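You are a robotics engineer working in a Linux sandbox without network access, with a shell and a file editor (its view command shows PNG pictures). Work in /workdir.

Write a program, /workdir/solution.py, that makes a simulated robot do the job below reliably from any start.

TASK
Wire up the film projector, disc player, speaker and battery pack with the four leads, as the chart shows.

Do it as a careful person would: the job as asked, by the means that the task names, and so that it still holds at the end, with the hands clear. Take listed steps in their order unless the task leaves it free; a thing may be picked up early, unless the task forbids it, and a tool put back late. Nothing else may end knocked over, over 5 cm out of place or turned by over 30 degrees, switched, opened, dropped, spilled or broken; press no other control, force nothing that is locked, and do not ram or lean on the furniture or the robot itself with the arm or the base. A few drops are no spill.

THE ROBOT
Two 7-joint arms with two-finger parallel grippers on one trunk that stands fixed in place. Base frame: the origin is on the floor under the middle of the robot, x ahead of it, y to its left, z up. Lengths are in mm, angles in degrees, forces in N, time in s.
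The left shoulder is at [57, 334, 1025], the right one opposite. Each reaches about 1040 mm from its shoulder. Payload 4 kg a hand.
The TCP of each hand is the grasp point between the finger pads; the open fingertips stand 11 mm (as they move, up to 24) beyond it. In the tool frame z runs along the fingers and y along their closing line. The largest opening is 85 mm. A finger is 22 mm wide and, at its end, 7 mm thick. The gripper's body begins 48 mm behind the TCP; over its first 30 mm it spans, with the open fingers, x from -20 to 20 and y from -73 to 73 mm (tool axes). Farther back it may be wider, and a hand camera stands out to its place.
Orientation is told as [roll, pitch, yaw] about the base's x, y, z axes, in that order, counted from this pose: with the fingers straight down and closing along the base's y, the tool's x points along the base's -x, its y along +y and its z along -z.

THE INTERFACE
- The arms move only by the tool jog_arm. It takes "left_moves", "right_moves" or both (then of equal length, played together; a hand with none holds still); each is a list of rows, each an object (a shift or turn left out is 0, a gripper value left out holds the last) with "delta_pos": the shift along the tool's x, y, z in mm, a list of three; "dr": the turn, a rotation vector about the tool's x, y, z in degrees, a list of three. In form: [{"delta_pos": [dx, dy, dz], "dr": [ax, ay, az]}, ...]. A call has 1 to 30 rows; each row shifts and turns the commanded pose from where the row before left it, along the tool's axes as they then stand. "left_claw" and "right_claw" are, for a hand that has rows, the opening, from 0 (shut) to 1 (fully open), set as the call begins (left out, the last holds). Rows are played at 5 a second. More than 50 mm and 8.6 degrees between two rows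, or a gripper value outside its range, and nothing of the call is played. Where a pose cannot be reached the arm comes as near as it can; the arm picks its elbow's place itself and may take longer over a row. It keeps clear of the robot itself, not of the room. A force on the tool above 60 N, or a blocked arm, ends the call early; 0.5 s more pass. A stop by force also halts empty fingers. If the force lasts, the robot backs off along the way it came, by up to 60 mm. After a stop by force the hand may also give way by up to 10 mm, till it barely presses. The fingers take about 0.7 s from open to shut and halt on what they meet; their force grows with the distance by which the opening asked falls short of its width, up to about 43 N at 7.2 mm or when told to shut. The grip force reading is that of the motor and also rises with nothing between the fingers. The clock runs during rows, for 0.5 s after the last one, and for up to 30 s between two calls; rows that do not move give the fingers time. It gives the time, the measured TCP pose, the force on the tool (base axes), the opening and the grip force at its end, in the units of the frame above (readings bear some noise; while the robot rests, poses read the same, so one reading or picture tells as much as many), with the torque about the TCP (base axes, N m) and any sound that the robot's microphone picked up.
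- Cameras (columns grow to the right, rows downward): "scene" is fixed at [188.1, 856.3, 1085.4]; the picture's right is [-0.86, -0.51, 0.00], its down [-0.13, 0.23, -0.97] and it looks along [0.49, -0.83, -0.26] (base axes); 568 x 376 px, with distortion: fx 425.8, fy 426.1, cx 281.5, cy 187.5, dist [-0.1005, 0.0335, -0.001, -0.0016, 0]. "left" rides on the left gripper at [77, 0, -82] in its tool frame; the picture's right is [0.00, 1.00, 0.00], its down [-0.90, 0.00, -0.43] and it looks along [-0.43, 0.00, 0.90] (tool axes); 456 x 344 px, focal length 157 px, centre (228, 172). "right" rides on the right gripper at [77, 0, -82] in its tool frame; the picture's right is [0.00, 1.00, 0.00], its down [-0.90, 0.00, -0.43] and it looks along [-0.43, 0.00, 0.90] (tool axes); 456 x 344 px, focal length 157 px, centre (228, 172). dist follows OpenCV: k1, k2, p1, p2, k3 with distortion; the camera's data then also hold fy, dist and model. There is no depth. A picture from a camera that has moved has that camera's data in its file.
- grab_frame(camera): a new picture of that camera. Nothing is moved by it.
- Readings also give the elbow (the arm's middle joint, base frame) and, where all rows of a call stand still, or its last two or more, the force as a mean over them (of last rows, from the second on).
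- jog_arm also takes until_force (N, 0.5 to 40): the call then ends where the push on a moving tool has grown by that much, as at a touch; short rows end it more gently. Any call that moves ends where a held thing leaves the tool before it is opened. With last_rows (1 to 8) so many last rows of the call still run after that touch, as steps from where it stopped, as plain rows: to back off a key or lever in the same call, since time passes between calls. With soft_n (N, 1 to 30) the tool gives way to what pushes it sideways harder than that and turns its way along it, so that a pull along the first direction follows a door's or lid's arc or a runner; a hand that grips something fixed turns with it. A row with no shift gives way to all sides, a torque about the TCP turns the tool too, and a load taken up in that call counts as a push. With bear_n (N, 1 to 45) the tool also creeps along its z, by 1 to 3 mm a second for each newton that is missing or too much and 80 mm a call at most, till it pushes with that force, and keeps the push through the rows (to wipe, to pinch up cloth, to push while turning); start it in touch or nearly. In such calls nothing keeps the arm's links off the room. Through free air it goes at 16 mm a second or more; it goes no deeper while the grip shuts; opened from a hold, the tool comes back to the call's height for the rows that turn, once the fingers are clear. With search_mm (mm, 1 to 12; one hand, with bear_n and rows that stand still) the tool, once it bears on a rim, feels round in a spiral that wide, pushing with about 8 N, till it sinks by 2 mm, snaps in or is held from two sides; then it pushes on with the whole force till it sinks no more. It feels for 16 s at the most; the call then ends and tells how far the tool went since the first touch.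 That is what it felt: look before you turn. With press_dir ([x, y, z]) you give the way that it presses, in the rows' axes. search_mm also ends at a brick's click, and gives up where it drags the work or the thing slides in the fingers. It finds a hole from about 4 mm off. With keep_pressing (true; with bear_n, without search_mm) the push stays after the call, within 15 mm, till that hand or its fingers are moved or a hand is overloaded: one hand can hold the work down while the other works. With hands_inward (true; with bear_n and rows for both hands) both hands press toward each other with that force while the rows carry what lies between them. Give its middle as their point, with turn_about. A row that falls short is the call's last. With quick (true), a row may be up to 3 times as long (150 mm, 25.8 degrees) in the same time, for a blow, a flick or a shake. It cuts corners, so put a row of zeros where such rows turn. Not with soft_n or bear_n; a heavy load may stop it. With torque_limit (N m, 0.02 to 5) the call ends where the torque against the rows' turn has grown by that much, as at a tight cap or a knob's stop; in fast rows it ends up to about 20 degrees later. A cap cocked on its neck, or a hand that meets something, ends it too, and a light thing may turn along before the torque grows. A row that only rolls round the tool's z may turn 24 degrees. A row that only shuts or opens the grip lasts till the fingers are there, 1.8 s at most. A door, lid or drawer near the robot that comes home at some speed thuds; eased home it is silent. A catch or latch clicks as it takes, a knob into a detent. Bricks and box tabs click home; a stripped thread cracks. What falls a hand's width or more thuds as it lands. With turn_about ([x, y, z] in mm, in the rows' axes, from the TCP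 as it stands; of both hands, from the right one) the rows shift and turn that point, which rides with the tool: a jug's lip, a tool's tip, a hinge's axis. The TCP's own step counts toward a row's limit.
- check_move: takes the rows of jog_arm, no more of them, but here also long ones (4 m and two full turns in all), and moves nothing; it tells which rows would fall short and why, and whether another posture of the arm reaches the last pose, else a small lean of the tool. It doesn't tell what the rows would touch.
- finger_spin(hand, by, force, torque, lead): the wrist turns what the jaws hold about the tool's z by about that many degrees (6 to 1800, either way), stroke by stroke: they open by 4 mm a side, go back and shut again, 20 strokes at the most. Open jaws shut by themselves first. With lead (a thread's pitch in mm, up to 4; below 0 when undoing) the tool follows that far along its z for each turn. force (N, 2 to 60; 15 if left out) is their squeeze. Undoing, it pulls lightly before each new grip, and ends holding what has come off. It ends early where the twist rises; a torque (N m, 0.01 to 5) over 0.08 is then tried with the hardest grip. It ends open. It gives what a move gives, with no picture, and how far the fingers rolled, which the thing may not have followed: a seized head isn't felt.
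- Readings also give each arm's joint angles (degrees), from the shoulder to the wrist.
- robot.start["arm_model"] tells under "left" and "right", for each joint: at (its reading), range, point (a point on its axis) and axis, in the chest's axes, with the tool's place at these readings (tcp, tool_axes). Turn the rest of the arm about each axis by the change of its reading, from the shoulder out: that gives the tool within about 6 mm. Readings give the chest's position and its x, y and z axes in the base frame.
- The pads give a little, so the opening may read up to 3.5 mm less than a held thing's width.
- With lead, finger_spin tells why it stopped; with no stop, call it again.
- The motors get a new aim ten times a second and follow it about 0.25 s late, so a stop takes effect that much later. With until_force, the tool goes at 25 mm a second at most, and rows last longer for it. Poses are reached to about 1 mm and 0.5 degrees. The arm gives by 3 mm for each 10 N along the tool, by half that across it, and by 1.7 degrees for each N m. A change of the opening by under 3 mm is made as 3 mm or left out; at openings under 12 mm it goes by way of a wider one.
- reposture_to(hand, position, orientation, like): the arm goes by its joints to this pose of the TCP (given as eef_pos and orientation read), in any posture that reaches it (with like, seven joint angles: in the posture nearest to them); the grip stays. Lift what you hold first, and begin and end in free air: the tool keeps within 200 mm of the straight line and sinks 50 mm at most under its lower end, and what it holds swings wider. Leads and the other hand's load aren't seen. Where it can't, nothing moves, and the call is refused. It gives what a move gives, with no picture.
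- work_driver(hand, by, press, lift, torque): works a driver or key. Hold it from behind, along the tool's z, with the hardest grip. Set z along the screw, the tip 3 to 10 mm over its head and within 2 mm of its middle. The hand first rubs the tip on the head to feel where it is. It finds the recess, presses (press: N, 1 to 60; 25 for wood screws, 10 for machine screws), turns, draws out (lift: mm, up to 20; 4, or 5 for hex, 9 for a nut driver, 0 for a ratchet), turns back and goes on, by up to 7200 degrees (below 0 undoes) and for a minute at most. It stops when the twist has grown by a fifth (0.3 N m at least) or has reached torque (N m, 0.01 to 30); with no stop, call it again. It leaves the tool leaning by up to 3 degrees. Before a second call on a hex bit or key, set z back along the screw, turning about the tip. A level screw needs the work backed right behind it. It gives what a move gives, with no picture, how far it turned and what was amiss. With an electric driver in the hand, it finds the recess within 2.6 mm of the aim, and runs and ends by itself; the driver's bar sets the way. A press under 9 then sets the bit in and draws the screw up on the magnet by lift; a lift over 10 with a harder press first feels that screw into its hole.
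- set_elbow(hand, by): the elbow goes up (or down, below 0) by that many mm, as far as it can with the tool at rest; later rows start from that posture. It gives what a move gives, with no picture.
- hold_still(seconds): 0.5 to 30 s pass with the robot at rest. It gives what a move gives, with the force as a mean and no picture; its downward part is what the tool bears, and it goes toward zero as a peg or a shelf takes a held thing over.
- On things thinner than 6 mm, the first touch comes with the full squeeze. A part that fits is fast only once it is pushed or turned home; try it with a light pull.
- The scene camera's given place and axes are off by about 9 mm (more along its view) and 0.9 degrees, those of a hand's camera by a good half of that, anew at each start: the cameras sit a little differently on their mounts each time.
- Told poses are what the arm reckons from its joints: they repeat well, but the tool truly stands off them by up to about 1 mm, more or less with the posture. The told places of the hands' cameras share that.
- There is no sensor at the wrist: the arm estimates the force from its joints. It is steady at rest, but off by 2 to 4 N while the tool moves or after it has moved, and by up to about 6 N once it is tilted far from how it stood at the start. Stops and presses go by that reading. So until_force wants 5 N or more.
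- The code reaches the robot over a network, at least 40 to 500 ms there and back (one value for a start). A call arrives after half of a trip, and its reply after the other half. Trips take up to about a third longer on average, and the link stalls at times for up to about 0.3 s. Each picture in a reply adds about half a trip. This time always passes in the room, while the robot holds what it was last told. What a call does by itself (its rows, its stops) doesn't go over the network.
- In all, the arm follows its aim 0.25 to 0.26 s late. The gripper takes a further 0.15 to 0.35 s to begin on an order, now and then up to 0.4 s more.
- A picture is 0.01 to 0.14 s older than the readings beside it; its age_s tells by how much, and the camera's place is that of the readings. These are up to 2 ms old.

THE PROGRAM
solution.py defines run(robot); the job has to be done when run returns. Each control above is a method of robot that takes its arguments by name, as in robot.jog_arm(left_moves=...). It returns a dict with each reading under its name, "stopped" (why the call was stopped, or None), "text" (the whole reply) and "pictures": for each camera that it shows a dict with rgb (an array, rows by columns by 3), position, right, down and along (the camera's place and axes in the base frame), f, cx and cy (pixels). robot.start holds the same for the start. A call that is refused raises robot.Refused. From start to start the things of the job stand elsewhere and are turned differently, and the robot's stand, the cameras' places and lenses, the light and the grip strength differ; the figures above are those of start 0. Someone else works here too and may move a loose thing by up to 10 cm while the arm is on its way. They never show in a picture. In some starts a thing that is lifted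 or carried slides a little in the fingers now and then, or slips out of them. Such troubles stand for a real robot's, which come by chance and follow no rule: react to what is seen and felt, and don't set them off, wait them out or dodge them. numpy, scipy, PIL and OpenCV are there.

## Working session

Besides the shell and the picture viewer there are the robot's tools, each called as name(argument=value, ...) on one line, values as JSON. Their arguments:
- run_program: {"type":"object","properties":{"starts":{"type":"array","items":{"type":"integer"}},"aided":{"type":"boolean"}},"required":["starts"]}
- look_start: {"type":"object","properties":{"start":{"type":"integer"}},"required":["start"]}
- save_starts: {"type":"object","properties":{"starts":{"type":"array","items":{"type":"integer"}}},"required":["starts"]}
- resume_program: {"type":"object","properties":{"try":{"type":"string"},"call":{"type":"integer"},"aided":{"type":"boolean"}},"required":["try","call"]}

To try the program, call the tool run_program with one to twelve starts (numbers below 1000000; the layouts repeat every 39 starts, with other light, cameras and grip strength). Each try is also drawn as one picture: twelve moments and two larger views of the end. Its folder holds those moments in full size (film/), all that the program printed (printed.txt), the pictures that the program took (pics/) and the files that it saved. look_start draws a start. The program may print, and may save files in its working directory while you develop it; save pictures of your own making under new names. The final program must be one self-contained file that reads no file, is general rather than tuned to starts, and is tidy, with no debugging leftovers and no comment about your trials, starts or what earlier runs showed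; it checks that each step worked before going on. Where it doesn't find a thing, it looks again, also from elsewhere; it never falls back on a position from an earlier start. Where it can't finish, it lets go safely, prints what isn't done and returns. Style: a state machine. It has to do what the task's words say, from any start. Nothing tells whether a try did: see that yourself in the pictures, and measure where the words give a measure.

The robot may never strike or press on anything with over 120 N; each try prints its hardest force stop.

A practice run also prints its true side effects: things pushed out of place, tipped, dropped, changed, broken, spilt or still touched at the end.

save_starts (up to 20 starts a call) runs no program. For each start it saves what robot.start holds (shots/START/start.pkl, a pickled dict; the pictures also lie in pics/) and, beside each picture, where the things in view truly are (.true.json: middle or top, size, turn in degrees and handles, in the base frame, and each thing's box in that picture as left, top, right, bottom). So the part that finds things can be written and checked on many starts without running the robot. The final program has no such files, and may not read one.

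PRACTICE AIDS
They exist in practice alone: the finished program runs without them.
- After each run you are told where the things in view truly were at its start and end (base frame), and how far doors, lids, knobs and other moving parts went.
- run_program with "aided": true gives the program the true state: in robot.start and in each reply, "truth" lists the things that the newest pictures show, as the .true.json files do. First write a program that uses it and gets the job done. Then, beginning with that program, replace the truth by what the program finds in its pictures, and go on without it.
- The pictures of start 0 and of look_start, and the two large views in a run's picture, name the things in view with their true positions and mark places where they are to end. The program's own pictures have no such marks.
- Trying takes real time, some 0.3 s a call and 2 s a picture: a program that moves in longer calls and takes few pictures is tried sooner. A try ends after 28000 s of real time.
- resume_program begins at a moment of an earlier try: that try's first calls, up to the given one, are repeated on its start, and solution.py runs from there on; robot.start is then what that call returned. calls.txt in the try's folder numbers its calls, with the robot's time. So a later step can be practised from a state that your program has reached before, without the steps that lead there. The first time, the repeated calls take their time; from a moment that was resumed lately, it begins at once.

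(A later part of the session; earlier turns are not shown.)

```bash
cd /workdir && cat src/05_arm.py src/06_grasp.py
```

```text
# ---------------------------------------------------------------------------------------------
# Moving an arm
# ---------------------------------------------------------------------------------------------


class Arm:
    """One arm with its gripper and its camera."""
    ROWS_PER_CALL = 30
    TURN_PER_ROW = 7.0

    def __init__(self, robot, name):
        self.robot, self.name = robot, name
        self.side = 1 if name == "left" else -1
        self.reading = robot.start
        self.aim = self.pose             # the commanded pose, from which the next rows count
        self.mount = None                # the camera's true place on the hand, once it is known
        self.table = TABLE_GUESS         # the table's height as this arm reckons it
        self.sounds = ""
        model = robot.start["arm_model"][name]
        shoulder, elbow, wrist = np.array(model["point"])[1::2]
        self.shoulder = shoulder + robot.start["chest position"]
        self.length = np.linalg.norm(elbow - shoulder) + np.linalg.norm(wrist - elbow)
        self.hand_length = np.linalg.norm(wrist - model["tcp"])

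    @property
    def pose(self):
        return Pose(np.array(self.reading[f"{self.name}_eef_pos"], float),
                    euler(*self.reading[f"{self.name}_orientation"]) @ FINGERS_DOWN)

    @property
    def force(self):
        return np.array(self.reading[f"{self.name}_contact_force"], float)

    @property
    def opening(self):
        return self.reading[f"{self.name}_grip_width"]

    def look(self):
        picture = self.robot.grab_frame(camera=self.name)["pictures"][self.name]
        return View(picture, self.pose, self.opening, self.mount)

    @staticmethod
    def line(start, goal, step, turn=TURN_PER_ROW):
        """Poses on the way from start to goal."""
        first = hand_place(start)
        way = hand_place(goal) - first
        count = int(max(np.linalg.norm(way[:3]) / step, np.linalg.norm(way[3:]) / turn)) + 1
        return [hand_pose(*first + way * k / count) for k in range(1, count)] + [goal]

    def route(self, goals, step, turn=TURN_PER_ROW):
        return [pose for a, b in itertools.pairwise([self.aim, *goals]) for pose in self.line(a, b, step, turn)]

    def _rows(self, poses):
        return [{"delta_pos": a.inner(b.origin).tolist(), "dr": a.turn_to(b).tolist()}
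                for a, b in itertools.pairwise([self.aim, *poses])]

    def is_near(self, hand):
        """Whether the arm is long enough for the pose, with a little to spare."""
        return np.linalg.norm(hand.outer((0, 0, -self.hand_length)) - self.shoulder) < self.length - 8

    def within_reach(self, hand):
        """The pose, drawn back as far as the arm's length asks for."""
        return next(filter(self.is_near, (hand.plus((-back, 0, 0)) for back in range(0, 400, 5))), hand)

    def can_reach(self, goals):
        rows = self._rows(self.route(goals, step=200, turn=45))
        return "fall short" not in self.robot.check_move(**{f"{self.name}_moves": rows})["text"]

    def play(self, poses, opening=None, **options):
        """Goes through the poses, one to a row. Gives whether nothing stopped it."""
        if opening is not None:
            options[f"{self.name}_claw"] = float(np.clip(opening / FULL_OPENING, 0, 1))
        for first in range(0, len(poses), self.ROWS_PER_CALL):
            part = poses[first:first + self.ROWS_PER_CALL]
            self.reading = self.robot.jog_arm(**{f"{self.name}_moves": self._rows(part)}, **options)
            self.sounds += str(self.reading.get("heard", ""))
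            self.aim = self.pose if self.reading["stopped"] else part[-1]
            if self.reading["stopped"]:
                return False
        return True

    def move(self, *goals, step=40.0, opening=None, **options):
        """Goes through the goals in straight lines. Gives whether it got to the last."""
        self.play(self.route(goals, step), opening, **options)
        there = np.linalg.norm(self.pose.origin - goals[-1].origin) < 6 and \
            np.linalg.norm(self.pose.turn_to(goals[-1])) < 4
        if not there:
            self.aim = self.pose
        return there

    def settle(self, goal):
        """Takes out what the arm stands off a goal that it was just sent to, and counts on from where it is."""
        for _ in range(2):
            error = goal.origin - self.pose.origin
            if 0.5 < abs(error).max() < 6:
                self.play([self.aim.plus(0.9 * error)])
        self.aim = Pose(self.pose.origin, self.aim.axes)

    def set_opening(self, opening):
        self.play([self.aim] * 3, opening)


# ---------------------------------------------------------------------------------------------
# What is known of the table
# ---------------------------------------------------------------------------------------------


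class Bench:
    """Where the devices stand and which sockets hold their plug."""

    def __init__(self):
        self.faces = {}
        self.filled = set()

    @property
    def front(self):
        """The x of the foremost face."""
        return min(face.origin[0] for face in self.faces.values())

    @property
    def edge(self):
        """The x of the table's near edge."""
        return sorted(face.origin[0] for face in self.faces.values())[-2] - FREE_DEPTH

    def face(self, device, arm):
        """A device's pose, at the height at which this arm finds the table."""
        face = self.faces[device]
        return face.plus((arm.table - face.origin[2]) * UP)

    def seat(self, socket, arm):
        """The pose of a plug that is home in the socket."""
        return self.face(socket.device, arm).moved(*socket.place)

    def empty(self, device):
        return [socket for socket in SOCKETS if socket.device is device and socket not in self.filled]

    def loop(self, colour, arm):
        """Points round the loop in which a lead hangs once both its plugs are in."""
        seats = sorted((self.seat(socket, arm) for socket in CHART[colour]), key=lambda seat: seat.origin[1])
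        return np.vstack([seat.outer(((0, 0, 0), (-95, -3 * side, 0), (-143, -32 * side, 0)))
                          for seat, side in zip(seats, (-1, 1))])

    def misplacement(self, errand, points):
        """By how much the errand's plug, laid at these points, would endanger its lead.

        A loose lead whose loop hangs far over the table's edge slides off, and one whose ends cross gets twisted.
        One that is fast at its other end must not be drawn taut.
        """
        x, ends = points[..., 0], (errand.socket, other_end(errand.socket))
        excesses = [self.edge + 65 - x, x - self.front + 60, 40 - errand.apart(points)]
        if ends[1] in self.filled:
            here, there = (self.faces[socket.device].outer((-45, socket.offset, 0)) for socket in ends)
            excesses.append(np.linalg.norm(points - there, axis=-1) - np.linalg.norm(here - there) - 70)
        else:
            mate = errand.mate or errand.plug
            excesses.append(min(errand.plug.middle[0], 2 * (self.edge + 105) - mate.middle[0]) - x)
        return sum(np.maximum(excess, 0) for excess in excesses)

    def boxes(self, with_plugs=True):
        """What stands on the table: each a pose and two corners."""
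        boxes = []
        for device, face in self.faces.items():
            half = device.width / 2
            boxes.append((face, (0, -half, 0), (DEVICE_DEPTH, half, device.height)))
            boxes.append((face, (20, -half - 30, 0), (DEVICE_DEPTH, half + 30, 30)))       # its rails
        for socket in self.filled if with_plugs else ():
            half = np.array([socket.kind.width, socket.kind.height]) / 2
            boxes.append((self.faces[socket.device].moved(*socket.place),
                          (-socket.kind.length - SLEEVE - 5, *-half), (0, *half)))
        return boxes

    def room(self, hand, opening):
        """How far a hand in this pose is from all that stands on the table."""
        points = hand.outer(hand_points(int(np.ceil(opening))))
        return min([box_distance(pose.inner(points), low, high).min() for pose, low, high in self.boxes()] + [999.0])

    def leads_in(self, view, arm, with_plugs=True):
        """The leads in a view, as far as they show against the table."""
        hidden = [pose.outer(grid(*zip(np.subtract(low, 2), np.add(high, 2)))) for pose, low, high in self.boxes(with_plugs)]
        return LeadView(view, arm.table, hidden, self.front)


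# ---------------------------------------------------------------------------------------------
# Planning grasps
# ---------------------------------------------------------------------------------------------

TIP_GAP = 0.8                # between the shut fingertips and the table
SOCKET_LEANS = (20, 27, 33)  # the hand leans back to keep clear of the devices
MOST_YAW = 100.0             # of a hand, either way
SLEEVE_OPENING = 27.0


class Clutter:
    """Maps from above, a cell to a mm, of what is in the fingers' way near a plug."""
    REACH = 240

    def __init__(self, plug, bench):
        leads, view, self.bench = plug.seen_in, plug.seen_in.view, bench
        axis = np.arange(-self.REACH, self.REACH + 1)
        self.points = grid(plug.middle[0] + axis, plug.middle[1] + axis, (leads.table + CORD / 2,))
        self.points = self.points.reshape(len(axis), len(axis), 3)
        shows = leads.open * (1 - view.covered(plug.solids() + [plug.pin_solid()], 1))
        self.seen = view.sample(leads.open, self.points) > 0.5
        self.lying = view.sample(np.max(list(leads.shares.values()), axis=0) * shows, self.points) > 0.5
        disc = cv2.getStructuringElement(cv2.MORPH_ELLIPSE, (int(2 * CORD),) * 2)
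        self.thick = cv2.morphologyEx(self.lying.astype(np.uint8), cv2.MORPH_OPEN, disc) > 0
        self.hanging = np.zeros_like(self.lying)
        for socket in bench.filled:
            x, y, _ = np.moveaxis(bench.faces[socket.device].moved(*socket.place).inner(self.points), -1, 0)
            self.hanging |= (x > -60) & (abs(y) < socket.kind.width / 2 + 3)
            # The cord sinks from its socket to the table, and one picture can't tell how high it is.
            for height in range(6, 39, 3) if socket.kind.colour != plug.kind.colour else ():
                near = np.hypot(x, y) < 210 - 3 * height
                if near.any():
                    cord = leads.shares[socket.kind.colour] * shows
                    self.hanging |= near & (view.sample(cord, self.points + height * UP) > 0.5)
        self.hanging = cv2.dilate(self.hanging.astype(np.uint8), np.ones((5, 5), np.uint8)) > 0

    def cells(self, points):
        return np.round(points[:, :2] - self.points[0, 0, :2]).astype(np.int32)

    def count(self, image, points):
        """How many of the points are marked in a map."""
        return image[tuple(np.clip(self.cells(points), 0, 2 * self.REACH).T)].sum()

    def bars_way(self, start, end):
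        """Whether shut fingers would meet something on their way just over the table."""
        strip = np.linspace(start, end, 60)[:, None] + grid((-12, 0, 12), span(-12, 12, 3), (0,))
        return self.count(self.hanging, strip.reshape(-1, 3)) > 2

    def free_spot(self, errand, x, y, outlines=()):
        """A safe place for the plug's middle near x, y, with room for the fingers round it and outside the outlines."""
        taken = ((self.lying | self.hanging) + 0.2 * ~self.seen).astype(np.float32)
        for outline in outlines:
            cv2.fillConvexPoly(taken, cv2.convexHull(self.cells(outline)[:, ::-1].copy()), 1)
        crowd = cv2.blur(taken, (43, 59)) + 0.5 * cv2.blur(taken, (71, 81))
        cost = 900 * crowd + np.linalg.norm(self.points[..., :2] - (x, y), axis=-1)
        cost += 100 * self.bench.misplacement(errand, self.points)
        return self.points[np.unravel_index(cost.argmin(), cost.shape)]


class Purpose(enum.IntEnum):
    PLUG_IN = enum.auto()        # a firm grip on the plug's body
    SHIFT = enum.auto()          # a grip on its body that only serves to lay it elsewhere
    TUG = enum.auto()            # a grip on its cord, to draw it out from where it lies


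@dataclass(frozen=True)
class Footing:
    """Where the fingertips stand: a place in the plug's frame, and their gaps to the table and to its sides."""
    purpose: Purpose
    place: Pose
    width: float
    height: float
    left: float
    right: float
    skew: float = 0.0            # between the fingers' faces and a cord that they take

    @property
    def opening(self):
        return self.width + self.left + self.right

    def point(self, plug):
        return plug.pose.outer(self.place.origin)

    def pull(self, plug, spot):
        """The shift of a grip on the cord that draws the plug to a spot."""
        point, way = self.point(plug), spot - plug.middle - (10, 0, 0)
        return (spot - point + way / np.linalg.norm(way) * np.linalg.norm(point - plug.middle)) * (1, 1, 0)

    def is_free(self, plug, clutter):
        """Whether nothing else is where the fingers come down and shut."""
        half, outside = self.width / 2, FINGER_THICKNESS + 1.0
        across = np.concatenate([np.arange(half + 0.5, half + self.left + outside),
                                 -np.arange(half + 0.5, half + self.right + outside)])
        points = grid(np.arange(-FINGER_HALF, FINGER_HALF + 1), across, (0,)) @ euler(0, 0, self.skew).T
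        points = (plug.pose @ self.place).outer(points[abs(points[:, 1]) > half])
        lying = clutter.thick if self.height > CORD else clutter.lying
        return clutter.count(lying, points) + clutter.count(clutter.hanging, points) < 4


@dataclass(frozen=True)
class Grasp:
    footing: Footing
    turn: float                  # half a turn, where the plug or its cord points backwards
    lean: float

    def hand(self, plug, arm):
        footing, place = self.footing, plug.pose @ self.footing.place
        axes = hand_pose(0, 0, 0, place.yaw + footing.skew + self.turn, self.lean).axes
        tips = place.outer((0, (footing.left - footing.right) / 2, 0))
        tips[2] = arm.table + footing.height + FINGER_HALF * abs(np.sin(np.radians(self.lean)))
        return Pose(tips - finger_reach(footing.width) * axes[:, 2], axes)

    def laid(self, plug, spot, arm):
        """The plug's pose once it is laid on a spot, pointing as far ahead as the wrist can turn it."""
        yaw = np.copysign(self.turn / 2, plug.pose.yaw)
        return level_pose(*spot[:2], arm.table + plug.kind.height / 2, yaw).moved(plug.kind.length / 2)


def is_crossed(plug, clutter):
    """Whether a cord runs over or under the plug's body, so that it may not lie flat."""
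    along = np.arange(-plug.kind.length + 3, 5)
    sides = [plug.pose.outer(grid(along, (side * (plug.kind.width / 2 + 3),), (0,))) for side in (-1, 1)]
    return all(clutter.count(clutter.lying, points) > 2 for points in sides)


def is_covered(plug, clutter):
    """Whether another lead lies on the plug, or hangs over it or its pin."""
    kind = plug.kind
    top = plug.pose.outer(grid(np.arange(-kind.length - 4, -3), (-2, 0, 2), (kind.height / 2,)))
    sides = plug.pose.outer(grid(np.arange(-kind.length, kind.pin + 1), (-kind.width / 2 - 1, kind.width / 2 + 1), (0,)))
    return plug.seen_in.hidden(kind.colour, top) > 6 or clutter.count(clutter.hanging, sides) > 3


def free_footings(plug, clutter, spot):
    """The footings that are free of other things, the best first. spot: where the plug could be laid."""
    width, sides = plug.kind.width, ((6, 6), (3, 3), (1.2, 5), (5, 1.2), (1.5, 1.5))
    footings = []
    if not is_covered(plug, clutter):
        purposes = (Purpose.SHIFT,) if is_crossed(plug, clutter) else (Purpose.PLUG_IN, Purpose.SHIFT)
        for purpose, back, gaps in itertools.product(purposes, (14.5, 18, 21, 10, 5, 27), sides):
            if purpose is Purpose.SHIFT or 14 < back < 22:
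                footings.append(Footing(purpose, level_pose(-back, 0, 0), width, TIP_GAP, *gaps))
        if not plug.kind.is_round:
            footings += [Footing(Purpose.SHIFT, level_pose(-back, 0, 0), width, CORD + 0.6, 3, 3) for back in (13, 7, 20)]
    tugs = [Footing(Purpose.TUG, plug.pose.inverse() @ pose, 9.0, TIP_GAP - 0.3, gap, gap, skew)
            for pose in plug.seen_in.cord(plug, 180)
            for skew, gap in ((0, 4), (0, 1.5), (30, 10), (-30, 10), (55, 21), (-55, 21))]
    footings += sorted(tugs, key=lambda tug: (clutter.bars_way(tug.point(plug), tug.point(plug) + tug.pull(plug, spot)),
                                              np.linalg.norm(tug.place.origin) + abs(tug.skew)))
    return [footing for footing in footings if footing.is_free(plug, clutter)]


def grasps_for(errand, footings, arm, bench):
    """Yields the grasps that keep the hand clear of the devices, each with the hand's first and last pose."""
    plug = errand.plug
    for footing in footings:
        turn = 180.0 * (abs(wrap(plug.pose.yaw + footing.place.yaw + footing.skew)) > MOST_YAW)
        for lean in SOCKET_LEANS if footing.purpose is Purpose.PLUG_IN else (0, 12, -12, 25, -25):
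            grasp = Grasp(footing, turn, lean)
            first = grasp.hand(plug, arm)
            if footing.purpose is Purpose.PLUG_IN:
                last = bench.seat(errand.socket, arm) @ plug.pose.inverse() @ first
                fits = not turn and bench.room(last, footing.width + 12) > 2.5
            elif footing.purpose is Purpose.SHIFT:
                last, fits = grasp.laid(plug, errand.spot, arm) @ plug.pose.inverse() @ first, True
            else:
                last = first.plus(footing.pull(plug, errand.spot))
                fits = bench.room(last, footing.width + 12) > 5
            if fits and arm.is_near(first) and \
                    all(bench.room(first.plus(up * UP), footing.opening) > 3 for up in range(0, 61, 15)):
                yield grasp, first, last


def sleeve_grips(kind, side):
    """Yields poses of a plug in the tool frame, with the fingers on its sleeve just behind its body.

    The first ones lean far back and to the side, where the wrist bears a push best.
    """
    for lean, roll in ((40, -25 * side), (40, 25 * side), (40, 0), (33, 0), (25, 0)):
        hand = Pose(np.array([-kind.length - 4.0, 0, 0]), euler(roll, 0, 0) @ hand_pose(0, 0, 0, 0, lean).axes)
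        yield hand.moved(FINGER_HALF, 0, 3 - finger_reach(7)).inverse()


def has_room_for_sleeve(hand, bench):
    return all(bench.room(pose, SLEEVE_OPENING) > 3 for pose in (hand.plus((10, 0, 0)), hand.moved(z=-25), hand.moved(z=-50)))
```

```bash
cd /workdir && cat src/01_head.py src/04_plugs.py
```

```text
"""Wires up the film projector, disc player, speaker and battery pack as the chart shows.

The program is a state machine (see Job). It finds the devices, calibrates both hand cameras
on their sockets, and then takes one plug after the other from the table to its socket.
Lengths are in mm, angles in degrees and forces in N, all in the base frame unless told otherwise.
"""
import collections
import enum
import functools
import itertools
from dataclasses import dataclass, replace

import cv2
import numpy as np
from scipy.optimize import least_squares
from scipy.spatial.transform import Rotation

# ---------------------------------------------------------------------------------------------
# The things of the job
# ---------------------------------------------------------------------------------------------

TABLE_GUESS = 740.0          # usual height of a table; each hand measures the true one
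TABLE_RGB = (165, 115, 60)
SOCKET_HEIGHT = 36.0         # of a socket's middle over the table
STRIP_HALF = 12.0            # half height of the light strip that bears the sockets
STRIP_INSET = 5.5            # from the strip's ends to the device's sides
DEVICE_DEPTH = 160.0
FREE_DEPTH = 250.0           # of the table, between its near edge and the row of the devices
SLEEVE = 11.0                # length of the sleeve between a plug's body and its cord
CORD = 4.6                   # thickness of a cord


@dataclass(frozen=True)
class PlugKind:
    """A plug. Its origin is the middle of its body's front, and its x runs towards its pin."""
    name: str
    colour: str
    width: float
    height: float
    length: float
    pin: float
    hole: tuple
    is_round: bool


USB_C = PlugKind("USB-C", "white", 13, 9, 26, 7, (9.3, 3.4), False)
USB_A = PlugKind("USB-A", "white", 17, 10, 26, 10, (13.0, 5.4), False)
HDMI = PlugKind("HDMI", "blue", 21, 12, 27, 9, (14.8, 5.3), False)
BARREL = PlugKind("barrel", "red", 12, 12, 27, 10, (6.1, 6.1), True)
JACK = PlugKind("jack", "green", 11, 11, 27, 14, (4.0, 4.0), True)
KINDS = (USB_C, USB_A, HDMI, BARREL, JACK)
LEAD_RGB = {"white": (250, 230, 185), "blue": (50, 77, 120), "red": (178, 50, 34), "green": (60, 120, 54)}


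@dataclass(frozen=True)
class DeviceKind:
    """A device. Its origin is on the table under the middle of its face, and its x runs into it."""
    name: str
    width: float
    height: float
    body_rgb: tuple
    strip_rgb: tuple
    sockets: tuple           # each: label, distance to the left of the middle, plug kind


BATTERY = DeviceKind("battery pack", 130, 95, (195, 90, 35), (190, 185, 178),
                     (("5 V", 33, USB_A), ("19 V", -33, BARREL)))
PROJECTOR = DeviceKind("film projector", 260, 95, (228, 224, 216), (182, 180, 174),
                       (("19 V IN", 95, BARREL), ("VIDEO IN", 32, HDMI), ("MIC", -32, JACK),
                        ("SOUND OUT", -95, JACK)))
PLAYER = DeviceKind("disc player", 190, 68, (62, 58, 58), (215, 210, 202),
                    (("5 V IN", 45, USB_C), ("VIDEO OUT", -45, HDMI)))
SPEAKER = DeviceKind("speaker", 120, 170, (108, 106, 106), (220, 215, 205), (("SOUND IN", 0, JACK),))
DEVICES = (BATTERY, PROJECTOR, PLAYER, SPEAKER)


@dataclass(frozen=True)
class Socket:
    device: DeviceKind
    label: str
    offset: float
    kind: PlugKind

    @property
    def place(self):
        """Its middle, in the device's frame."""
        return 0.0, self.offset, SOCKET_HEIGHT

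    def __str__(self):
        return f"{self.label} of the {self.device.name}"


SOCKETS = [Socket(device, *entry) for device in DEVICES for entry in device.sockets]


def socket_of(device, label):
    return next(socket for socket in SOCKETS if (socket.device, socket.label) == (device, label))


CHART = {                    # MIC stays empty
    "white": (socket_of(PLAYER, "5 V IN"), socket_of(BATTERY, "5 V")),
    "blue": (socket_of(PLAYER, "VIDEO OUT"), socket_of(PROJECTOR, "VIDEO IN")),
    "red": (socket_of(BATTERY, "19 V"), socket_of(PROJECTOR, "19 V IN")),
    "green": (socket_of(PROJECTOR, "SOUND OUT"), socket_of(SPEAKER, "SOUND IN")),
}
WIRED = tuple(itertools.chain(*CHART.values()))
LONG_LEAD = "blue"           # comes to lie over the short ones; it is made fast at one end early, and at the other last
STAGES = (CHART["red"], CHART["green"], CHART[LONG_LEAD][1:], CHART["white"], CHART[LONG_LEAD][:1])


def other_end(socket):
    """The socket that the same lead goes to."""
    return next(other for other in CHART[socket.kind.colour] if other is not socket)

# ---------------------------------------------------------------------------------------------
# Geometry
# ---------------------------------------------------------------------------------------------

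FINGERS_DOWN = np.diag([-1.0, 1.0, -1.0])
UP = np.array([0.0, 0.0, 1.0])


def euler(roll, pitch, yaw):
    return Rotation.from_euler("xyz", (roll, pitch, yaw), degrees=True).as_matrix()


def wrap(angle):
    return (angle + 180.0) % 360.0 - 180.0


def grid(*axes):
    """All combinations of the values on the axes, one to a row."""
    return np.stack(np.meshgrid(*axes, indexing="ij"), -1).reshape(-1, len(axes)).astype(float)


def span(low, high, step):
    return np.linspace(low, high, max(2, int(np.ceil((high - low) / step)) + 1))


@dataclass(frozen=True)
class Pose:
    """A place and axes (the columns of a matrix)."""
    origin: np.ndarray
    axes: np.ndarray

    def __matmul__(self, other):
        return Pose(self.outer(other.origin), self.axes @ other.axes)

    def inverse(self):
        return Pose(-self.origin @ self.axes, self.axes.T)

    def outer(self, points):
        return self.origin + np.asarray(points, float) @ self.axes.T

    def inner(self, points):
        return (np.asarray(points, float) - self.origin) @ self.axes

    def moved(self, x=0.0, y=0.0, z=0.0):
        """Shifted along its own axes."""
        return Pose(self.outer((x, y, z)), self.axes)

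    def plus(self, shift):
        """Shifted along the base's axes."""
        return Pose(self.origin + shift, self.axes)

    def turn_to(self, other):
        """The rotation vector, in its own axes, that turns it like the other."""
        return Rotation.from_matrix(self.axes.T @ other.axes).as_rotvec(degrees=True)

    def turned(self, turn):
        """Turned by a rotation vector in its own axes."""
        return Pose(self.origin, self.axes @ Rotation.from_rotvec(turn, degrees=True).as_matrix())

    @property
    def yaw(self):
        return np.degrees(np.arctan2(-self.axes[0, 1], self.axes[1, 1]))

    @property
    def pitch(self):
        return -np.degrees(np.arcsin(self.axes[2, 0]))


def level_pose(x, y, z, yaw=0.0, pitch=0.0):
    return Pose(np.array([x, y, z], float), euler(0, pitch, yaw))


def hand_pose(x, y, z, yaw=0.0, lean=0.0, roll=0.0):
    """A hand with the fingers down, or leaning so that they point ahead by that angle."""
    return Pose(np.array([x, y, z], float), euler(roll, -lean, yaw) @ FINGERS_DOWN)


def hand_place(hand):
    """The x, y, z, yaw, lean and roll of a hand."""
    roll, pitch, yaw = Rotation.from_matrix(hand.axes @ FINGERS_DOWN).as_euler("xyz", degrees=True)
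    return np.array([*hand.origin, yaw, -pitch, roll])


def box_distance(points, low, high):
    """Distance of points from a box along the axes; below zero inside it."""
    out = np.maximum(np.subtract(low, points), np.subtract(points, high))
    return np.linalg.norm(np.maximum(out, 0), axis=-1) + np.minimum(out.max(-1), 0)


def outline_distance(point, outline):
    """Distance of a point from the convex hull of others, seen from above; below zero inside it."""
    return -cv2.pointPolygonTest(cv2.convexHull(outline[:, :2].astype(np.float32)), tuple(map(float, point[:2])), True)


# ---------------------------------------------------------------------------------------------
# The gripper's shape, in the tool frame
# ---------------------------------------------------------------------------------------------

FULL_OPENING = 85.0
FINGER_HALF = 11.0
FINGER_THICKNESS = 7.0


def finger_reach(opening):
    """How far the fingertips stand beyond the TCP; they swing on links as they shut."""
    return np.sqrt(57.2 ** 2 - (opening / 2 - 5) ** 2) - 32.8


def finger_solids(opening):
    """Corner points of convex solids that hold the fingers, their links and the palm."""
    tip, half = finger_reach(opening), opening / 2
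    solids = [grid((-20, 20), (-40, 40), (-78, -46))]
    for side in (-1, 1):
        solids.append(np.vstack([grid((-FINGER_HALF, FINGER_HALF), (side * half, side * (half + thickness)), (z,))
                                 for z, thickness in ((tip, FINGER_THICKNESS + 0.5), (tip - 18, 14), (tip - 42, 14))]))
        solids.append(np.vstack([grid((-14, 14), (side * (half + 1), side * (half + 30)), (tip - 40,)),
                                 grid((-20, 20), (side * 6, side * 73), (-70,))]))
    return solids


@functools.cache
def hand_points(opening):
    """Points all over the hand, with its camera, its cable box and the wrist."""
    parts = []
    for solid in finger_solids(opening):
        parts += [solid] + [np.linspace(a, b, 7)[1:-1] for a, b in itertools.combinations(solid, 2)]
    around = np.radians(np.arange(0, 360, 20))
    for z in span(-240, -78, 15):
        radius = 38 if z > -150 else 46
        parts.append(np.stack([radius * np.cos(around), radius * np.sin(around), np.full_like(around, z)], 1))
    parts.append(grid((-58,), span(-20, 20, 10), span(-120, -83, 10)))
    parts.append(grid((66, 97), (-18, 0, 18), (-115, -83)))
    parts.append(grid((76,), span(-48, 48, 16), (-170, -140)))
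    return np.vstack(parts)


# ---------------------------------------------------------------------------------------------
# Finding the plugs
# ---------------------------------------------------------------------------------------------


@dataclass(frozen=True)
class Plug:
    kind: PlugKind
    pose: Pose
    score: float = 1.0
    seen_in: "LeadView" = None

    @property
    def middle(self):
        return self.pose.outer((-self.kind.length / 2, 0, 0))

    @property
    def sleeve(self):
        return self.pose.outer((-self.kind.length - SLEEVE / 2, 0, 0))

    def holds(self, point):
        """Whether the point is on or next to it, seen from above."""
        x, y, _ = self.pose.inner(point)
        return -self.kind.length - SLEEVE - 6 < x < self.kind.pin and abs(y) < 9

    def overlaps(self, outline):
        """Whether its body or its sleeve lies within the convex hull of these points."""
        return outline_distance(self.middle, outline) < self.kind.width / 2 + 3 or outline_distance(self.sleeve, outline) < CORD

    def is_like(self, other):
        return self.kind is other.kind and np.linalg.norm(self.middle - other.middle) < 25 and \
            abs(wrap(self.pose.yaw - other.pose.yaw)) < 45

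    def solids(self):
        """Corner points of its body and of its sleeve."""
        return [self.pose.outer(points) for points in plug_solids(self.kind)]

    def pin_solid(self):
        across, up = np.array(self.kind.hole) / 2
        return self.pose.outer(grid((0, self.kind.pin), (-across, across), (-up, up)))

    def cord_solid(self):
        """The space in which its cord may run on."""
        end = -self.kind.length - SLEEVE
        return self.pose.outer(np.vstack([grid((end,), (-4, 4), (0,)), grid((end - 20,), (-16, 16), (-5, 5))]))


@functools.cache
def plug_solids(kind):
    def ring(x, across, up, rounding):
        angles = np.radians(np.arange(11.25, 360, 22.5))
        y, z = np.cos(angles), np.sin(angles)
        return np.stack([np.full_like(y, x), np.sign(y) * (across - rounding) + rounding * y,
                         np.sign(z) * (up - rounding) + rounding * z], 1)

    across, up = kind.width / 2, kind.height / 2
    rounding = up if kind.is_round else 2.0
    body = [ring(x, across, up, rounding) for x in (-1, 1 - kind.length)]
    body += [ring(x, across - 1, up - 1, rounding - 1) for x in (0, -kind.length)]
    sleeve = [ring(-kind.length, 3.7, 3.7, 3.7), ring(-kind.length - SLEEVE, 2.8, 2.8, 2.8)]
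    return np.vstack(body), np.vstack(sleeve)


class LeadView:
    """A view told apart by colour: shares[colour] is the share of each pixel that this lead covers."""

    def __init__(self, view, table, hidden, front):
        self.view, self.table = view, table
        self.open = view.clear * (1.0 - view.covered(hidden, margin=1))
        around = grid(front + span(-190, -10, 5), view.camera.origin[1] + span(-150, 150, 5), (table,))[None]
        wood = view.sample(view.rgb, around)[view.sample(self.open, around) > 0.99]
        wood = np.median(wood if len(wood) > 50 else view.rgb[:120].reshape(-1, 3), axis=0)
        self.rgb = (cv2.GaussianBlur(view.rgb, (0, 0), 0.6) * (TABLE_RGB / wood)).astype(np.float32)
        self.shares = self._unmix(self.rgb)

    @staticmethod
    def _unmix(rgb):
        """Explains each pixel as a mix of the table's colour and of one lead's, in any light."""
        shares, errors = {}, {}
        for colour, lead in LEAD_RGB.items():
            basis = np.array([TABLE_RGB, lead], float)
            parts = rgb @ np.linalg.pinv(basis)
            parts[..., 0] = np.maximum(parts[..., 0], -0.25 * parts[..., 1])
            errors[colour] = np.linalg.norm(rgb - parts @ basis, axis=-1)
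            shares[colour] = np.clip(parts[..., 1] / np.maximum(parts.sum(-1), 0.25), 0, 1)
            if colour == "white":
                shares[colour] *= np.clip(parts.sum(-1) / 0.4, 0, 1)
        rivals = {"white": ("red", "green"), "blue": ("red", "green"),
                  "red": ("white", "blue", "green"), "green": ("white", "blue", "red")}
        for colour, others in rivals.items():
            shares[colour] *= errors[colour] <= np.min([errors[other] for other in others], axis=0) + 2.0
        # White is a mix of blue and the table's colour, too: only the core of a blue thing tells them apart.
        near = {colour: cv2.dilate((shares[colour] > 0.62).astype(np.uint8), np.ones((5, 5), np.uint8))
                for colour in ("blue", "red", "green")}
        shares["white"] *= 1 - np.max(list(near.values()), axis=0)
        shares["blue"] *= near["blue"]
        return {colour: share.astype(np.float32) for colour, share in shares.items()}

    def others(self, colour):
        return np.max([share for other, share in self.shares.items() if other != colour], axis=0)

    def follow_cord(self, plug, length):
        """Poses every few mm along a plug's cord, each with how surely it shows there (0 to 1)."""
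        step, turns = 5.0, np.arange(-30, 31, 3)
        own, others = self.shares[plug.kind.colour] * self.open, self.others(plug.kind.colour)
        pose = level_pose(*plug.pose.outer((-plug.kind.length - SLEEVE, 0, 0))[:2], self.table + CORD / 2, plug.pose.yaw)
        trail = []
        for _ in range(int(length / step)):
            ways = [pose.turned((0, 0, turn)) for turn in turns]
            fan = np.array([way.outer(grid((-step, -2 * step), (-1.2, 0, 1.2), (0,))) for way in ways])
            shows = self.view.sample(own, fan).mean(1)
            best = np.argmax(shows - 0.002 * abs(turns))
            hidden = np.maximum(self.view.sample(others, fan), 1 - self.view.sample(self.open, fan))[best].max()
            pose = ways[best].moved(-step)
            trail.append((pose, max(min(1.0, shows[best] / 0.5), 0.7 * hidden)))
        return trail

    def cord(self, plug, length):
        """Poses every few mm along a plug's cord, as far as it shows within that length."""
        trail = self.follow_cord(plug, length)
        shown = [k + 1 for k, (_, sure) in enumerate(trail) if sure >= 0.5]
        end = next((a for a, b in itertools.pairwise([0, *shown, np.inf]) if b - a > 3))
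        return [pose for pose, _ in trail[:end]]

    def course(self, plug, length):
        """Points close together along the middle of a plug and of its cord."""
        knots = [plug.pose.origin, plug.sleeve] + [pose.origin for pose in self.cord(plug, length)]
        return np.vstack([np.linspace(a, b, int(np.linalg.norm(b - a)) + 1) for a, b in itertools.pairwise(knots)])

    def hidden(self, colour, points):
        """At how many of these points on a lead another one shows."""
        is_white = (self.rgb / LEAD_RGB["white"]).min(-1) > 0.62
        others = np.max([share for other, share in self.shares.items() if other not in (colour, "white")], axis=0)
        others = np.where(is_white, colour != "white", others) * self.open
        return (self.view.sample(others.astype(np.float32), points[None]) > 0.4).sum()

    def is_under(self, plug):
        """Whether another lead lies on a plug or on the nearer part of its cord."""
        return self.hidden(plug.kind.colour, self.course(plug, 170)[4:]) > 1

    def cord_ends(self, kind, xs, ys):
        """Likely poses of such plugs on the table, the best first, within these evenly spaced ranges."""
        step = xs[1] - xs[0]
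        points = grid(xs, ys, (self.table + kind.height / 2,)).reshape(len(xs), len(ys), 3)
        own = self.view.sample(self.shares[kind.colour] * self.open, points)
        crossing = cv2.dilate((self.others(kind.colour) * self.open > 0.5).astype(np.float32), np.ones((3, 3)))
        maybe = np.maximum(own, 0.7 * self.view.sample(crossing, points))
        axis = step * np.arange(-int(44 / step), int(44 / step) + 1)
        cells = grid(axis, axis, (0,)).reshape(len(axis), len(axis), 3)
        half, end, yaws, scores = kind.width / 2, kind.length / 2, np.arange(0, 360, 15), []

        def mean(image, zone):
            return cv2.filter2D(image, -1, (zone / zone.sum()).astype(np.float32), borderType=cv2.BORDER_CONSTANT)

        for yaw in yaws:
            x, y, _ = np.moveaxis(cells @ euler(0, 0, yaw), -1, 0)
            inside = (abs(x) < end - 2) & (abs(y) < half - 1)
            body = np.minimum(mean(maybe, inside), 2 * mean(own, inside))
            cord = mean(maybe, (abs(x + end + 12) < 8) & (abs(y) < 2.5))
            ahead = mean(own, (abs(x - end - 18) < 7) & (abs(y) < half + 2))
            beside = mean(own, (abs(x) < end + 8) & (abs(abs(y) - half - 9) < 3))
            scores.append(body * (0.6 + 0.4 * cord) - 0.9 * ahead - 0.7 * beside)
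        best, yaws = np.max(scores, axis=0), yaws[np.argmax(scores, axis=0)]
        poses = []
        while len(poses) < 7 and best.max() > 0.35:
            cell = np.unravel_index(best.argmax(), best.shape)
            poses.append(level_pose(*points[cell], yaws[cell]).moved(end))
            best[np.linalg.norm(points - points[cell], axis=-1) < 14] = 0
        return poses

    def credit(self, plug):
        """From 0.5 to 1: how well a cord shows behind the plug, and a bright pin before a round one."""
        cord = np.mean([sure for _, sure in self.follow_cord(plug, 20)])
        tip = plug.pose.outer(grid(span(3, plug.kind.pin + 2, 1), span(-2, 2, 1), (0,)))[None]
        pin = self.view.sample(self.shares["white"] * self.open, tip).max() / 0.3 if plug.kind.is_round else 1.0
        return (0.6 + 0.4 * cord) * (0.85 + 0.15 * min(1.0, pin))


class Outline:
    """Compares the outline of a plug, near a given pose, with a view."""
    BLEED, BLUR = 0.45, 1.2      # pixels by which a colour spreads beyond its edge, and over which it fades

    def __init__(self, leads, plug, width=5):
        self.view, self.kind = leads.view, plug.kind
        doubtful = [plug.cord_solid()] + ([plug.pin_solid()] if plug.kind.colour == "white" else [])
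        inside = self.view.covered(plug.solids(), 0)
        used = self.view.covered(plug.solids(), width) * leads.open
        self.seen = (inside * used).sum() / max(inside.sum(), 1)
        used *= (1 - self.view.covered(doubtful, 1) * (1 - inside)) * (leads.others(plug.kind.colour) < 0.4)
        self.bare = (inside * used).sum() / max(self.seen * inside.sum(), 1)         # not under another lead
        self.pixels = np.argwhere(used > 0)[:, ::-1].astype(float)
        self.shares = leads.shares[plug.kind.colour][used > 0]
        core = leads.shares[plug.kind.colour][inside * used > 0]
        self.shares = np.minimum(1.0, self.shares / max(0.7, np.median(core) if len(core) else 1.0))

    def drawn(self, pose):
        depth = np.inf
        for points in plug_solids(self.kind):
            corners = self.view.project(pose.outer(points))
            corners = corners[cv2.convexHull(corners.astype(np.float32), returnPoints=False).ravel()]
            edges = np.roll(corners, -1, axis=0) - corners
            normals = edges[:, ::-1] * (1, -1) / (np.linalg.norm(edges, axis=1, keepdims=True) + 1e-9)
            depth = np.minimum(depth, (self.pixels @ normals.T - (corners * normals).sum(1)).max(1))
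        return 0.5 - 0.5 * np.tanh((depth - self.BLEED) / self.BLUR)

    def misfit(self, pose):
        return self.drawn(pose) - self.shares

    def overlap(self, pose):
        """From 0 to 1: how well the outline and the pixels of the lead's colour agree."""
        drawn = self.drawn(pose)
        return np.minimum(drawn, self.shares).sum() / (np.maximum(drawn, self.shares).sum() + 5.0)


def fit_plug(leads, plug, doubt=(10.0, 10.0, 30.0)):
    """Fits a level plug to a view. doubt: how far it may be off lengthwise, sideways and in yaw."""
    middle, half = Pose(plug.middle, plug.pose.axes), plug.kind.length / 2

    def pose_for(change):
        return middle.moved(*change[:2]).turned((0, 0, change[2])).moved(half)

    change = np.zeros(3)
    for width in (6, 4):
        outline = Outline(leads, plug, width)
        if len(outline.pixels) < 30:
            return replace(plug, score=0.0)
        change = least_squares(lambda c: np.concatenate([outline.misfit(pose_for(c)), 0.5 * c / doubt]), change,
                               loss="soft_l1", f_scale=0.4, xtol=1e-3, ftol=1e-4, max_nfev=25).x
        plug = replace(plug, pose=pose_for(change))
    return replace(plug, score=outline.overlap(plug.pose) * min(1.0, 3 * outline.seen) * min(1.0, 2 * outline.bare))


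def distinct(plugs):
    """The plugs, the best first, without those that lie where a better one of their colour does."""
    kept = []
    for plug in sorted(plugs, key=lambda p: -p.score):
        if not any(other.kind.colour == plug.kind.colour and other.holds(plug.middle) for other in kept):
            kept.append(plug)
    return kept


def find_plugs(leads, kinds, xs, ys, duds=()):
    """The plugs of these kinds that lie on the table within the ranges, other than the duds."""
    fits = [fit_plug(leads, Plug(kind, pose, seen_in=leads)) for kind in kinds for pose in leads.cord_ends(kind, xs, ys)]
    fits = [replace(plug, score=plug.score * leads.credit(plug)) for plug in fits if plug.score > 0.5]
    return distinct([plug for plug in fits if plug.score > 0.56 and not any(plug.is_like(dud) for dud in duds)])


class HoldPicture:
    """How the rear and the front of a held plug look to the hand's camera, to tell when it slides."""
    SLACK, FINE = 7, 4       # pixels that are searched, and steps to a pixel

    def __init__(self, leads, plug):
        view, kind = leads.view, plug.kind
        light = cv2.GaussianBlur(np.log(view.rgb.mean(2) + 20), (0, 0), 0.7)
        marks = ((np.sqrt(abs(cv2.Sobel(light, -1, 0, 1))), (-kind.length, 0, kind.height / 4), 7, 0.55),
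                 (leads.shares[kind.colour], (0, 0, kind.height / 2), 4, 0.35))
        self.patches = []
        for image, point, rows, breadth in marks:
            across = np.linspace(-breadth, breadth, 21) * kind.width
            down = np.arange(-(rows + self.SLACK) * self.FINE, (rows + self.SLACK) * self.FINE + 1) / self.FINE
            pixels = (view.project(plug.pose.outer(point)) + grid(down, across)[:, ::-1]).astype(np.float32)
            self.patches.append(cv2.remap(image, pixels.reshape(len(down), -1, 2), None, cv2.INTER_LINEAR))

    def slides(self, later):
        """By how many pixels the rear and the front have moved in a later picture."""
        slack, slides = self.SLACK * self.FINE, []
        for before, now in zip(self.patches, later.patches):
            likeness = cv2.matchTemplate(now, before[slack:-slack], cv2.TM_CCOEFF_NORMED).ravel()
            slides.append((likeness.argmax() - slack) / self.FINE if likeness.max() > 0.3 else self.SLACK)
        return np.array(slides)
```

```bash
cd /workdir && cat dev.py && cat t35.py && ls runs 2>/dev/null | tail -5; ls -d */ | head -30; python t35.py 025_start7 99 100 025_start23 82 83
```

```text
# ======== development only ========
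import pickle, time as _time
np.set_printoptions(precision=1, suppress=True, linewidth=200)
import builtins
def print(*a):
    with open('dev.txt', 'a') as f: builtins.print(*a, file=f)
    if str(a[0]).startswith(('Not', 'All', 'A call', 'The ')): builtins.print(*a)
DEV = {'n': 0, 'truth': [], 'job': None, 'state': ''}
def _tp(colour, near):
    c = [t for t in DEV['truth'] if t['name'] == colour + ' plug']
    if not c: return None
    return min(c, key=lambda t: np.linalg.norm(np.array(t['centre']) - near))
def _cmp(plug):
    t = _tp(plug.kind.colour, plug.middle)
    if t is None: return ''
    c = plug.pose.outer((plug.kind.pin - t['size'][2] / 2, 0, 0))
    return 'true-est %s dyaw %.0f dpitch %.0f' % ((np.array(t['centre']) - c) @ plug.pose.axes, wrap(t['yaw'] + 90 - plug.pose.yaw), 90 - t['tilt'] - plug.pose.pitch)
_look = Arm.look
def _dlook(self):
    r = self.robot.grab_frame(camera=self.name)
    DEV['truth'] = r.get('truth', []); DEV['n'] += 1
    j = DEV['job']
    pickle.dump(dict(pic=dict(r['pictures'][self.name]), hand=(self.pose.origin, self.pose.axes), opening=self.opening, mount=self.mount, table=self.table, arm=self.name,
                     truth=DEV['truth'], state=DEV['state'], faces={d.name: (*f.origin, f.yaw) for d, f in j.bench.faces.items()},
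                     filled=[(s.device.name, s.label) for s in j.bench.filled]), open('v%03d.pkl' % DEV['n'], 'wb'))
    return View(r['pictures'][self.name], self.pose, self.opening, self.mount)
Arm.look = _dlook
def _wrap(cls, name, after):
    f = getattr(cls, name)
    def g(self, *a, **k):
        r = f(self, *a, **k); after(self, r, *a); return r
    setattr(cls, name, g)
def _state(name):
    f = getattr(Job, name)
    def g(self):
        DEV['job'] = self; DEV['state'] = name
        try: r = f(self)
        except Snag: print('  #SNAG in', name, 'v%d' % DEV['n'], [(a.reading['stopped'] or '')[:90] for a in (self.left, self.right)]); raise
        e = self.errand
        (name in ('survey', 'calibrate', 'grip', 'push', 'lay_down', 'inspect', 'reseat', 'finish', 'clear', 'recover') or r.name == 'CHOOSE' and name != 'release') and print('  #%s -> %s v%d t=%.0f %s' % (name, r.name, DEV['n'], max(a.reading['t'] for a in (self.left, self.right)), e.arm.name if e and e.arm else ''))
        return r
    setattr(Job, name, g)
for _s in State:
    if _s.name != 'DONE': _state(_s.name.lower())
_wrap(Job, 'calibrate', lambda j, r: print('  #cal', [(a.mount, round(a.table, 2)) for a in (j.left, j.right)], {d.name[0]: np.array([*f.origin[:2], f.yaw]) for d, f in j.bench.faces.items()}))
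_wrap(Job, 'search', lambda j, r, c: print('  #search', c, [(p.kind.name, p.middle[:2], round(p.pose.yaw), round(float(p.score), 2)) for p in r]))
def _plan(j, r):
    e = j.errand
    if e.grasp: f = e.grasp.footing; print('  #plan', e.arm.name, f.purpose.name, f.place.origin[:2], f.height, f.left, f.right, hand_place(e.grasp.hand(e.plug, e.arm))[:5], f.purpose.name != 'PLUG_IN' and e.spot[:2], 'inway' * e.is_in_way)
_wrap(Job, 'approach', _plan)
def _hold(j, r):
    e = j.errand
    print('  #hold w', e.arm.opening, e.picture and e.picture.slides(r), _cmp(Plug(e.plug.kind, e.arm.pose @ e.held)))
_wrap(Job, 'hold_picture', _hold)
def _sees(j, r, *a):
    e = j.errand; f = j.bench.faces[e.socket.device]; t = [t for t in DEV['truth'] if t['name'] == e.socket.device.name]
    tf = t and level_pose(*t[0]['centre'][:2], 740, t[0]['yaw'] + 90).moved(-t[0]['size'][1] / 2)
    print('  #sees', r, np.array([*f.origin[:2], f.yaw]), tf and np.array([*tf.origin[:2], tf.yaw]), _cmp(Plug(e.plug.kind, e.arm.pose @ e.held)))
_wrap(Job, 'sees_socket', _sees)
_press = Job.press
def _dpress(self, start, *a, **k):
    axes = self.bench.seat(self.errand.socket, self.errand.arm).axes
    arm = self.errand.arm; log = []; steer = self.steer; front = self.errand.held.origin
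    def p(*a, **k):
        r = steer(*a, **k); log.append((self.depth(), *((arm.pose.outer(front) - start.outer(front)) @ axes)[1:], *(arm.force @ axes))); return r
    self.steer = p
    try: r = _press(self, start, *a, **k)
    finally: del self.steer
    log = np.array(log)
    print('  #press', self.errand.plug.kind.name, 'SNAP' if 'snap' in arm.sounds else 'FAIL', arm.sounds, (arm.reading['stopped'] or '')[:60], 'w', arm.opening, 'maxF %.0f' % -log[:, 3].min(), 'lat', abs(log[:, 4:]).max(0), 'off', abs(log[:, 1:3]).max(0), ' '.join('%.1f:%.0f(%.1f)' % (l[0], -l[3], l[2]) for l in log))
    return r
Job.press = _dpress
_play = Arm.play
def _dplay(self, *a, **k):
    n = len(self.sounds); r = _play(self, *a, **k)
    if self.sounds[n:].replace('snap', '').strip(" []',") or ('snap' in self.sounds[n:] and DEV['state'] not in ('push', 'reseat')): print('  #HEARD', DEV['state'], self.sounds[n:], 't=%.0f' % self.reading['t'])
    return r
Arm.play = _dplay
def _located(j, r, arm, device):
    f = j.bench.faces.get(device); t = [t for t in DEV['truth'] if t['name'] == device.name]
    tf = t and level_pose(*t[0]['centre'][:2], 740, t[0]['yaw'] + 90).moved(-t[0]['size'][1] / 2)
    DEV['state'] != 'survey' and print('  #locate', device.name, r, 'v%d' % DEV['n'], np.array([*f.origin[:2], f.yaw]), tf and np.array([*tf.origin[:2], tf.yaw]))
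_wrap(Job, 'locate', _located)
def _moved(arm, r, *goals):
    if not r: print('  #MOVE SHORT', arm.name, hand_place(goals[-1]), hand_place(arm.pose), arm.force, (arm.reading['stopped'] or '')[:100])
_wrap(Arm, 'move', _moved)
def _seated(j, r, arm, socket):
    print('  #seated', socket, 'v%d' % DEV['n'], r and (j.bench.seat(socket, arm).inner(r.pose.origin), round(wrap(r.pose.yaw - j.bench.seat(socket, arm).yaw)), round(float(r.score), 2), _cmp(r)))
_wrap(Job, 'seated_plug', _seated)
from dv import *
from PIL import Image
import sys
ims=[]
for a in sys.argv[1:]:
    if '_' in a: r=a; continue
    n=int(a); d=load(r,n); im=draw(d['v'],[],sc=1); cv2.putText(im,str(n),(5,20),0,0.7,(255,255,0),2); ims.append(im)
while len(ims)%3: ims.append(0*ims[0])
Image.fromarray(np.vstack([np.hstack(ims[i:i+3]) for i in range(0,len(ims),3)])).save('tmp/m.png')
025_start24
025_start28
025_start7
025_start8
025_start9
pics/
runs/
shots/
src/
start0/
tmp/
```

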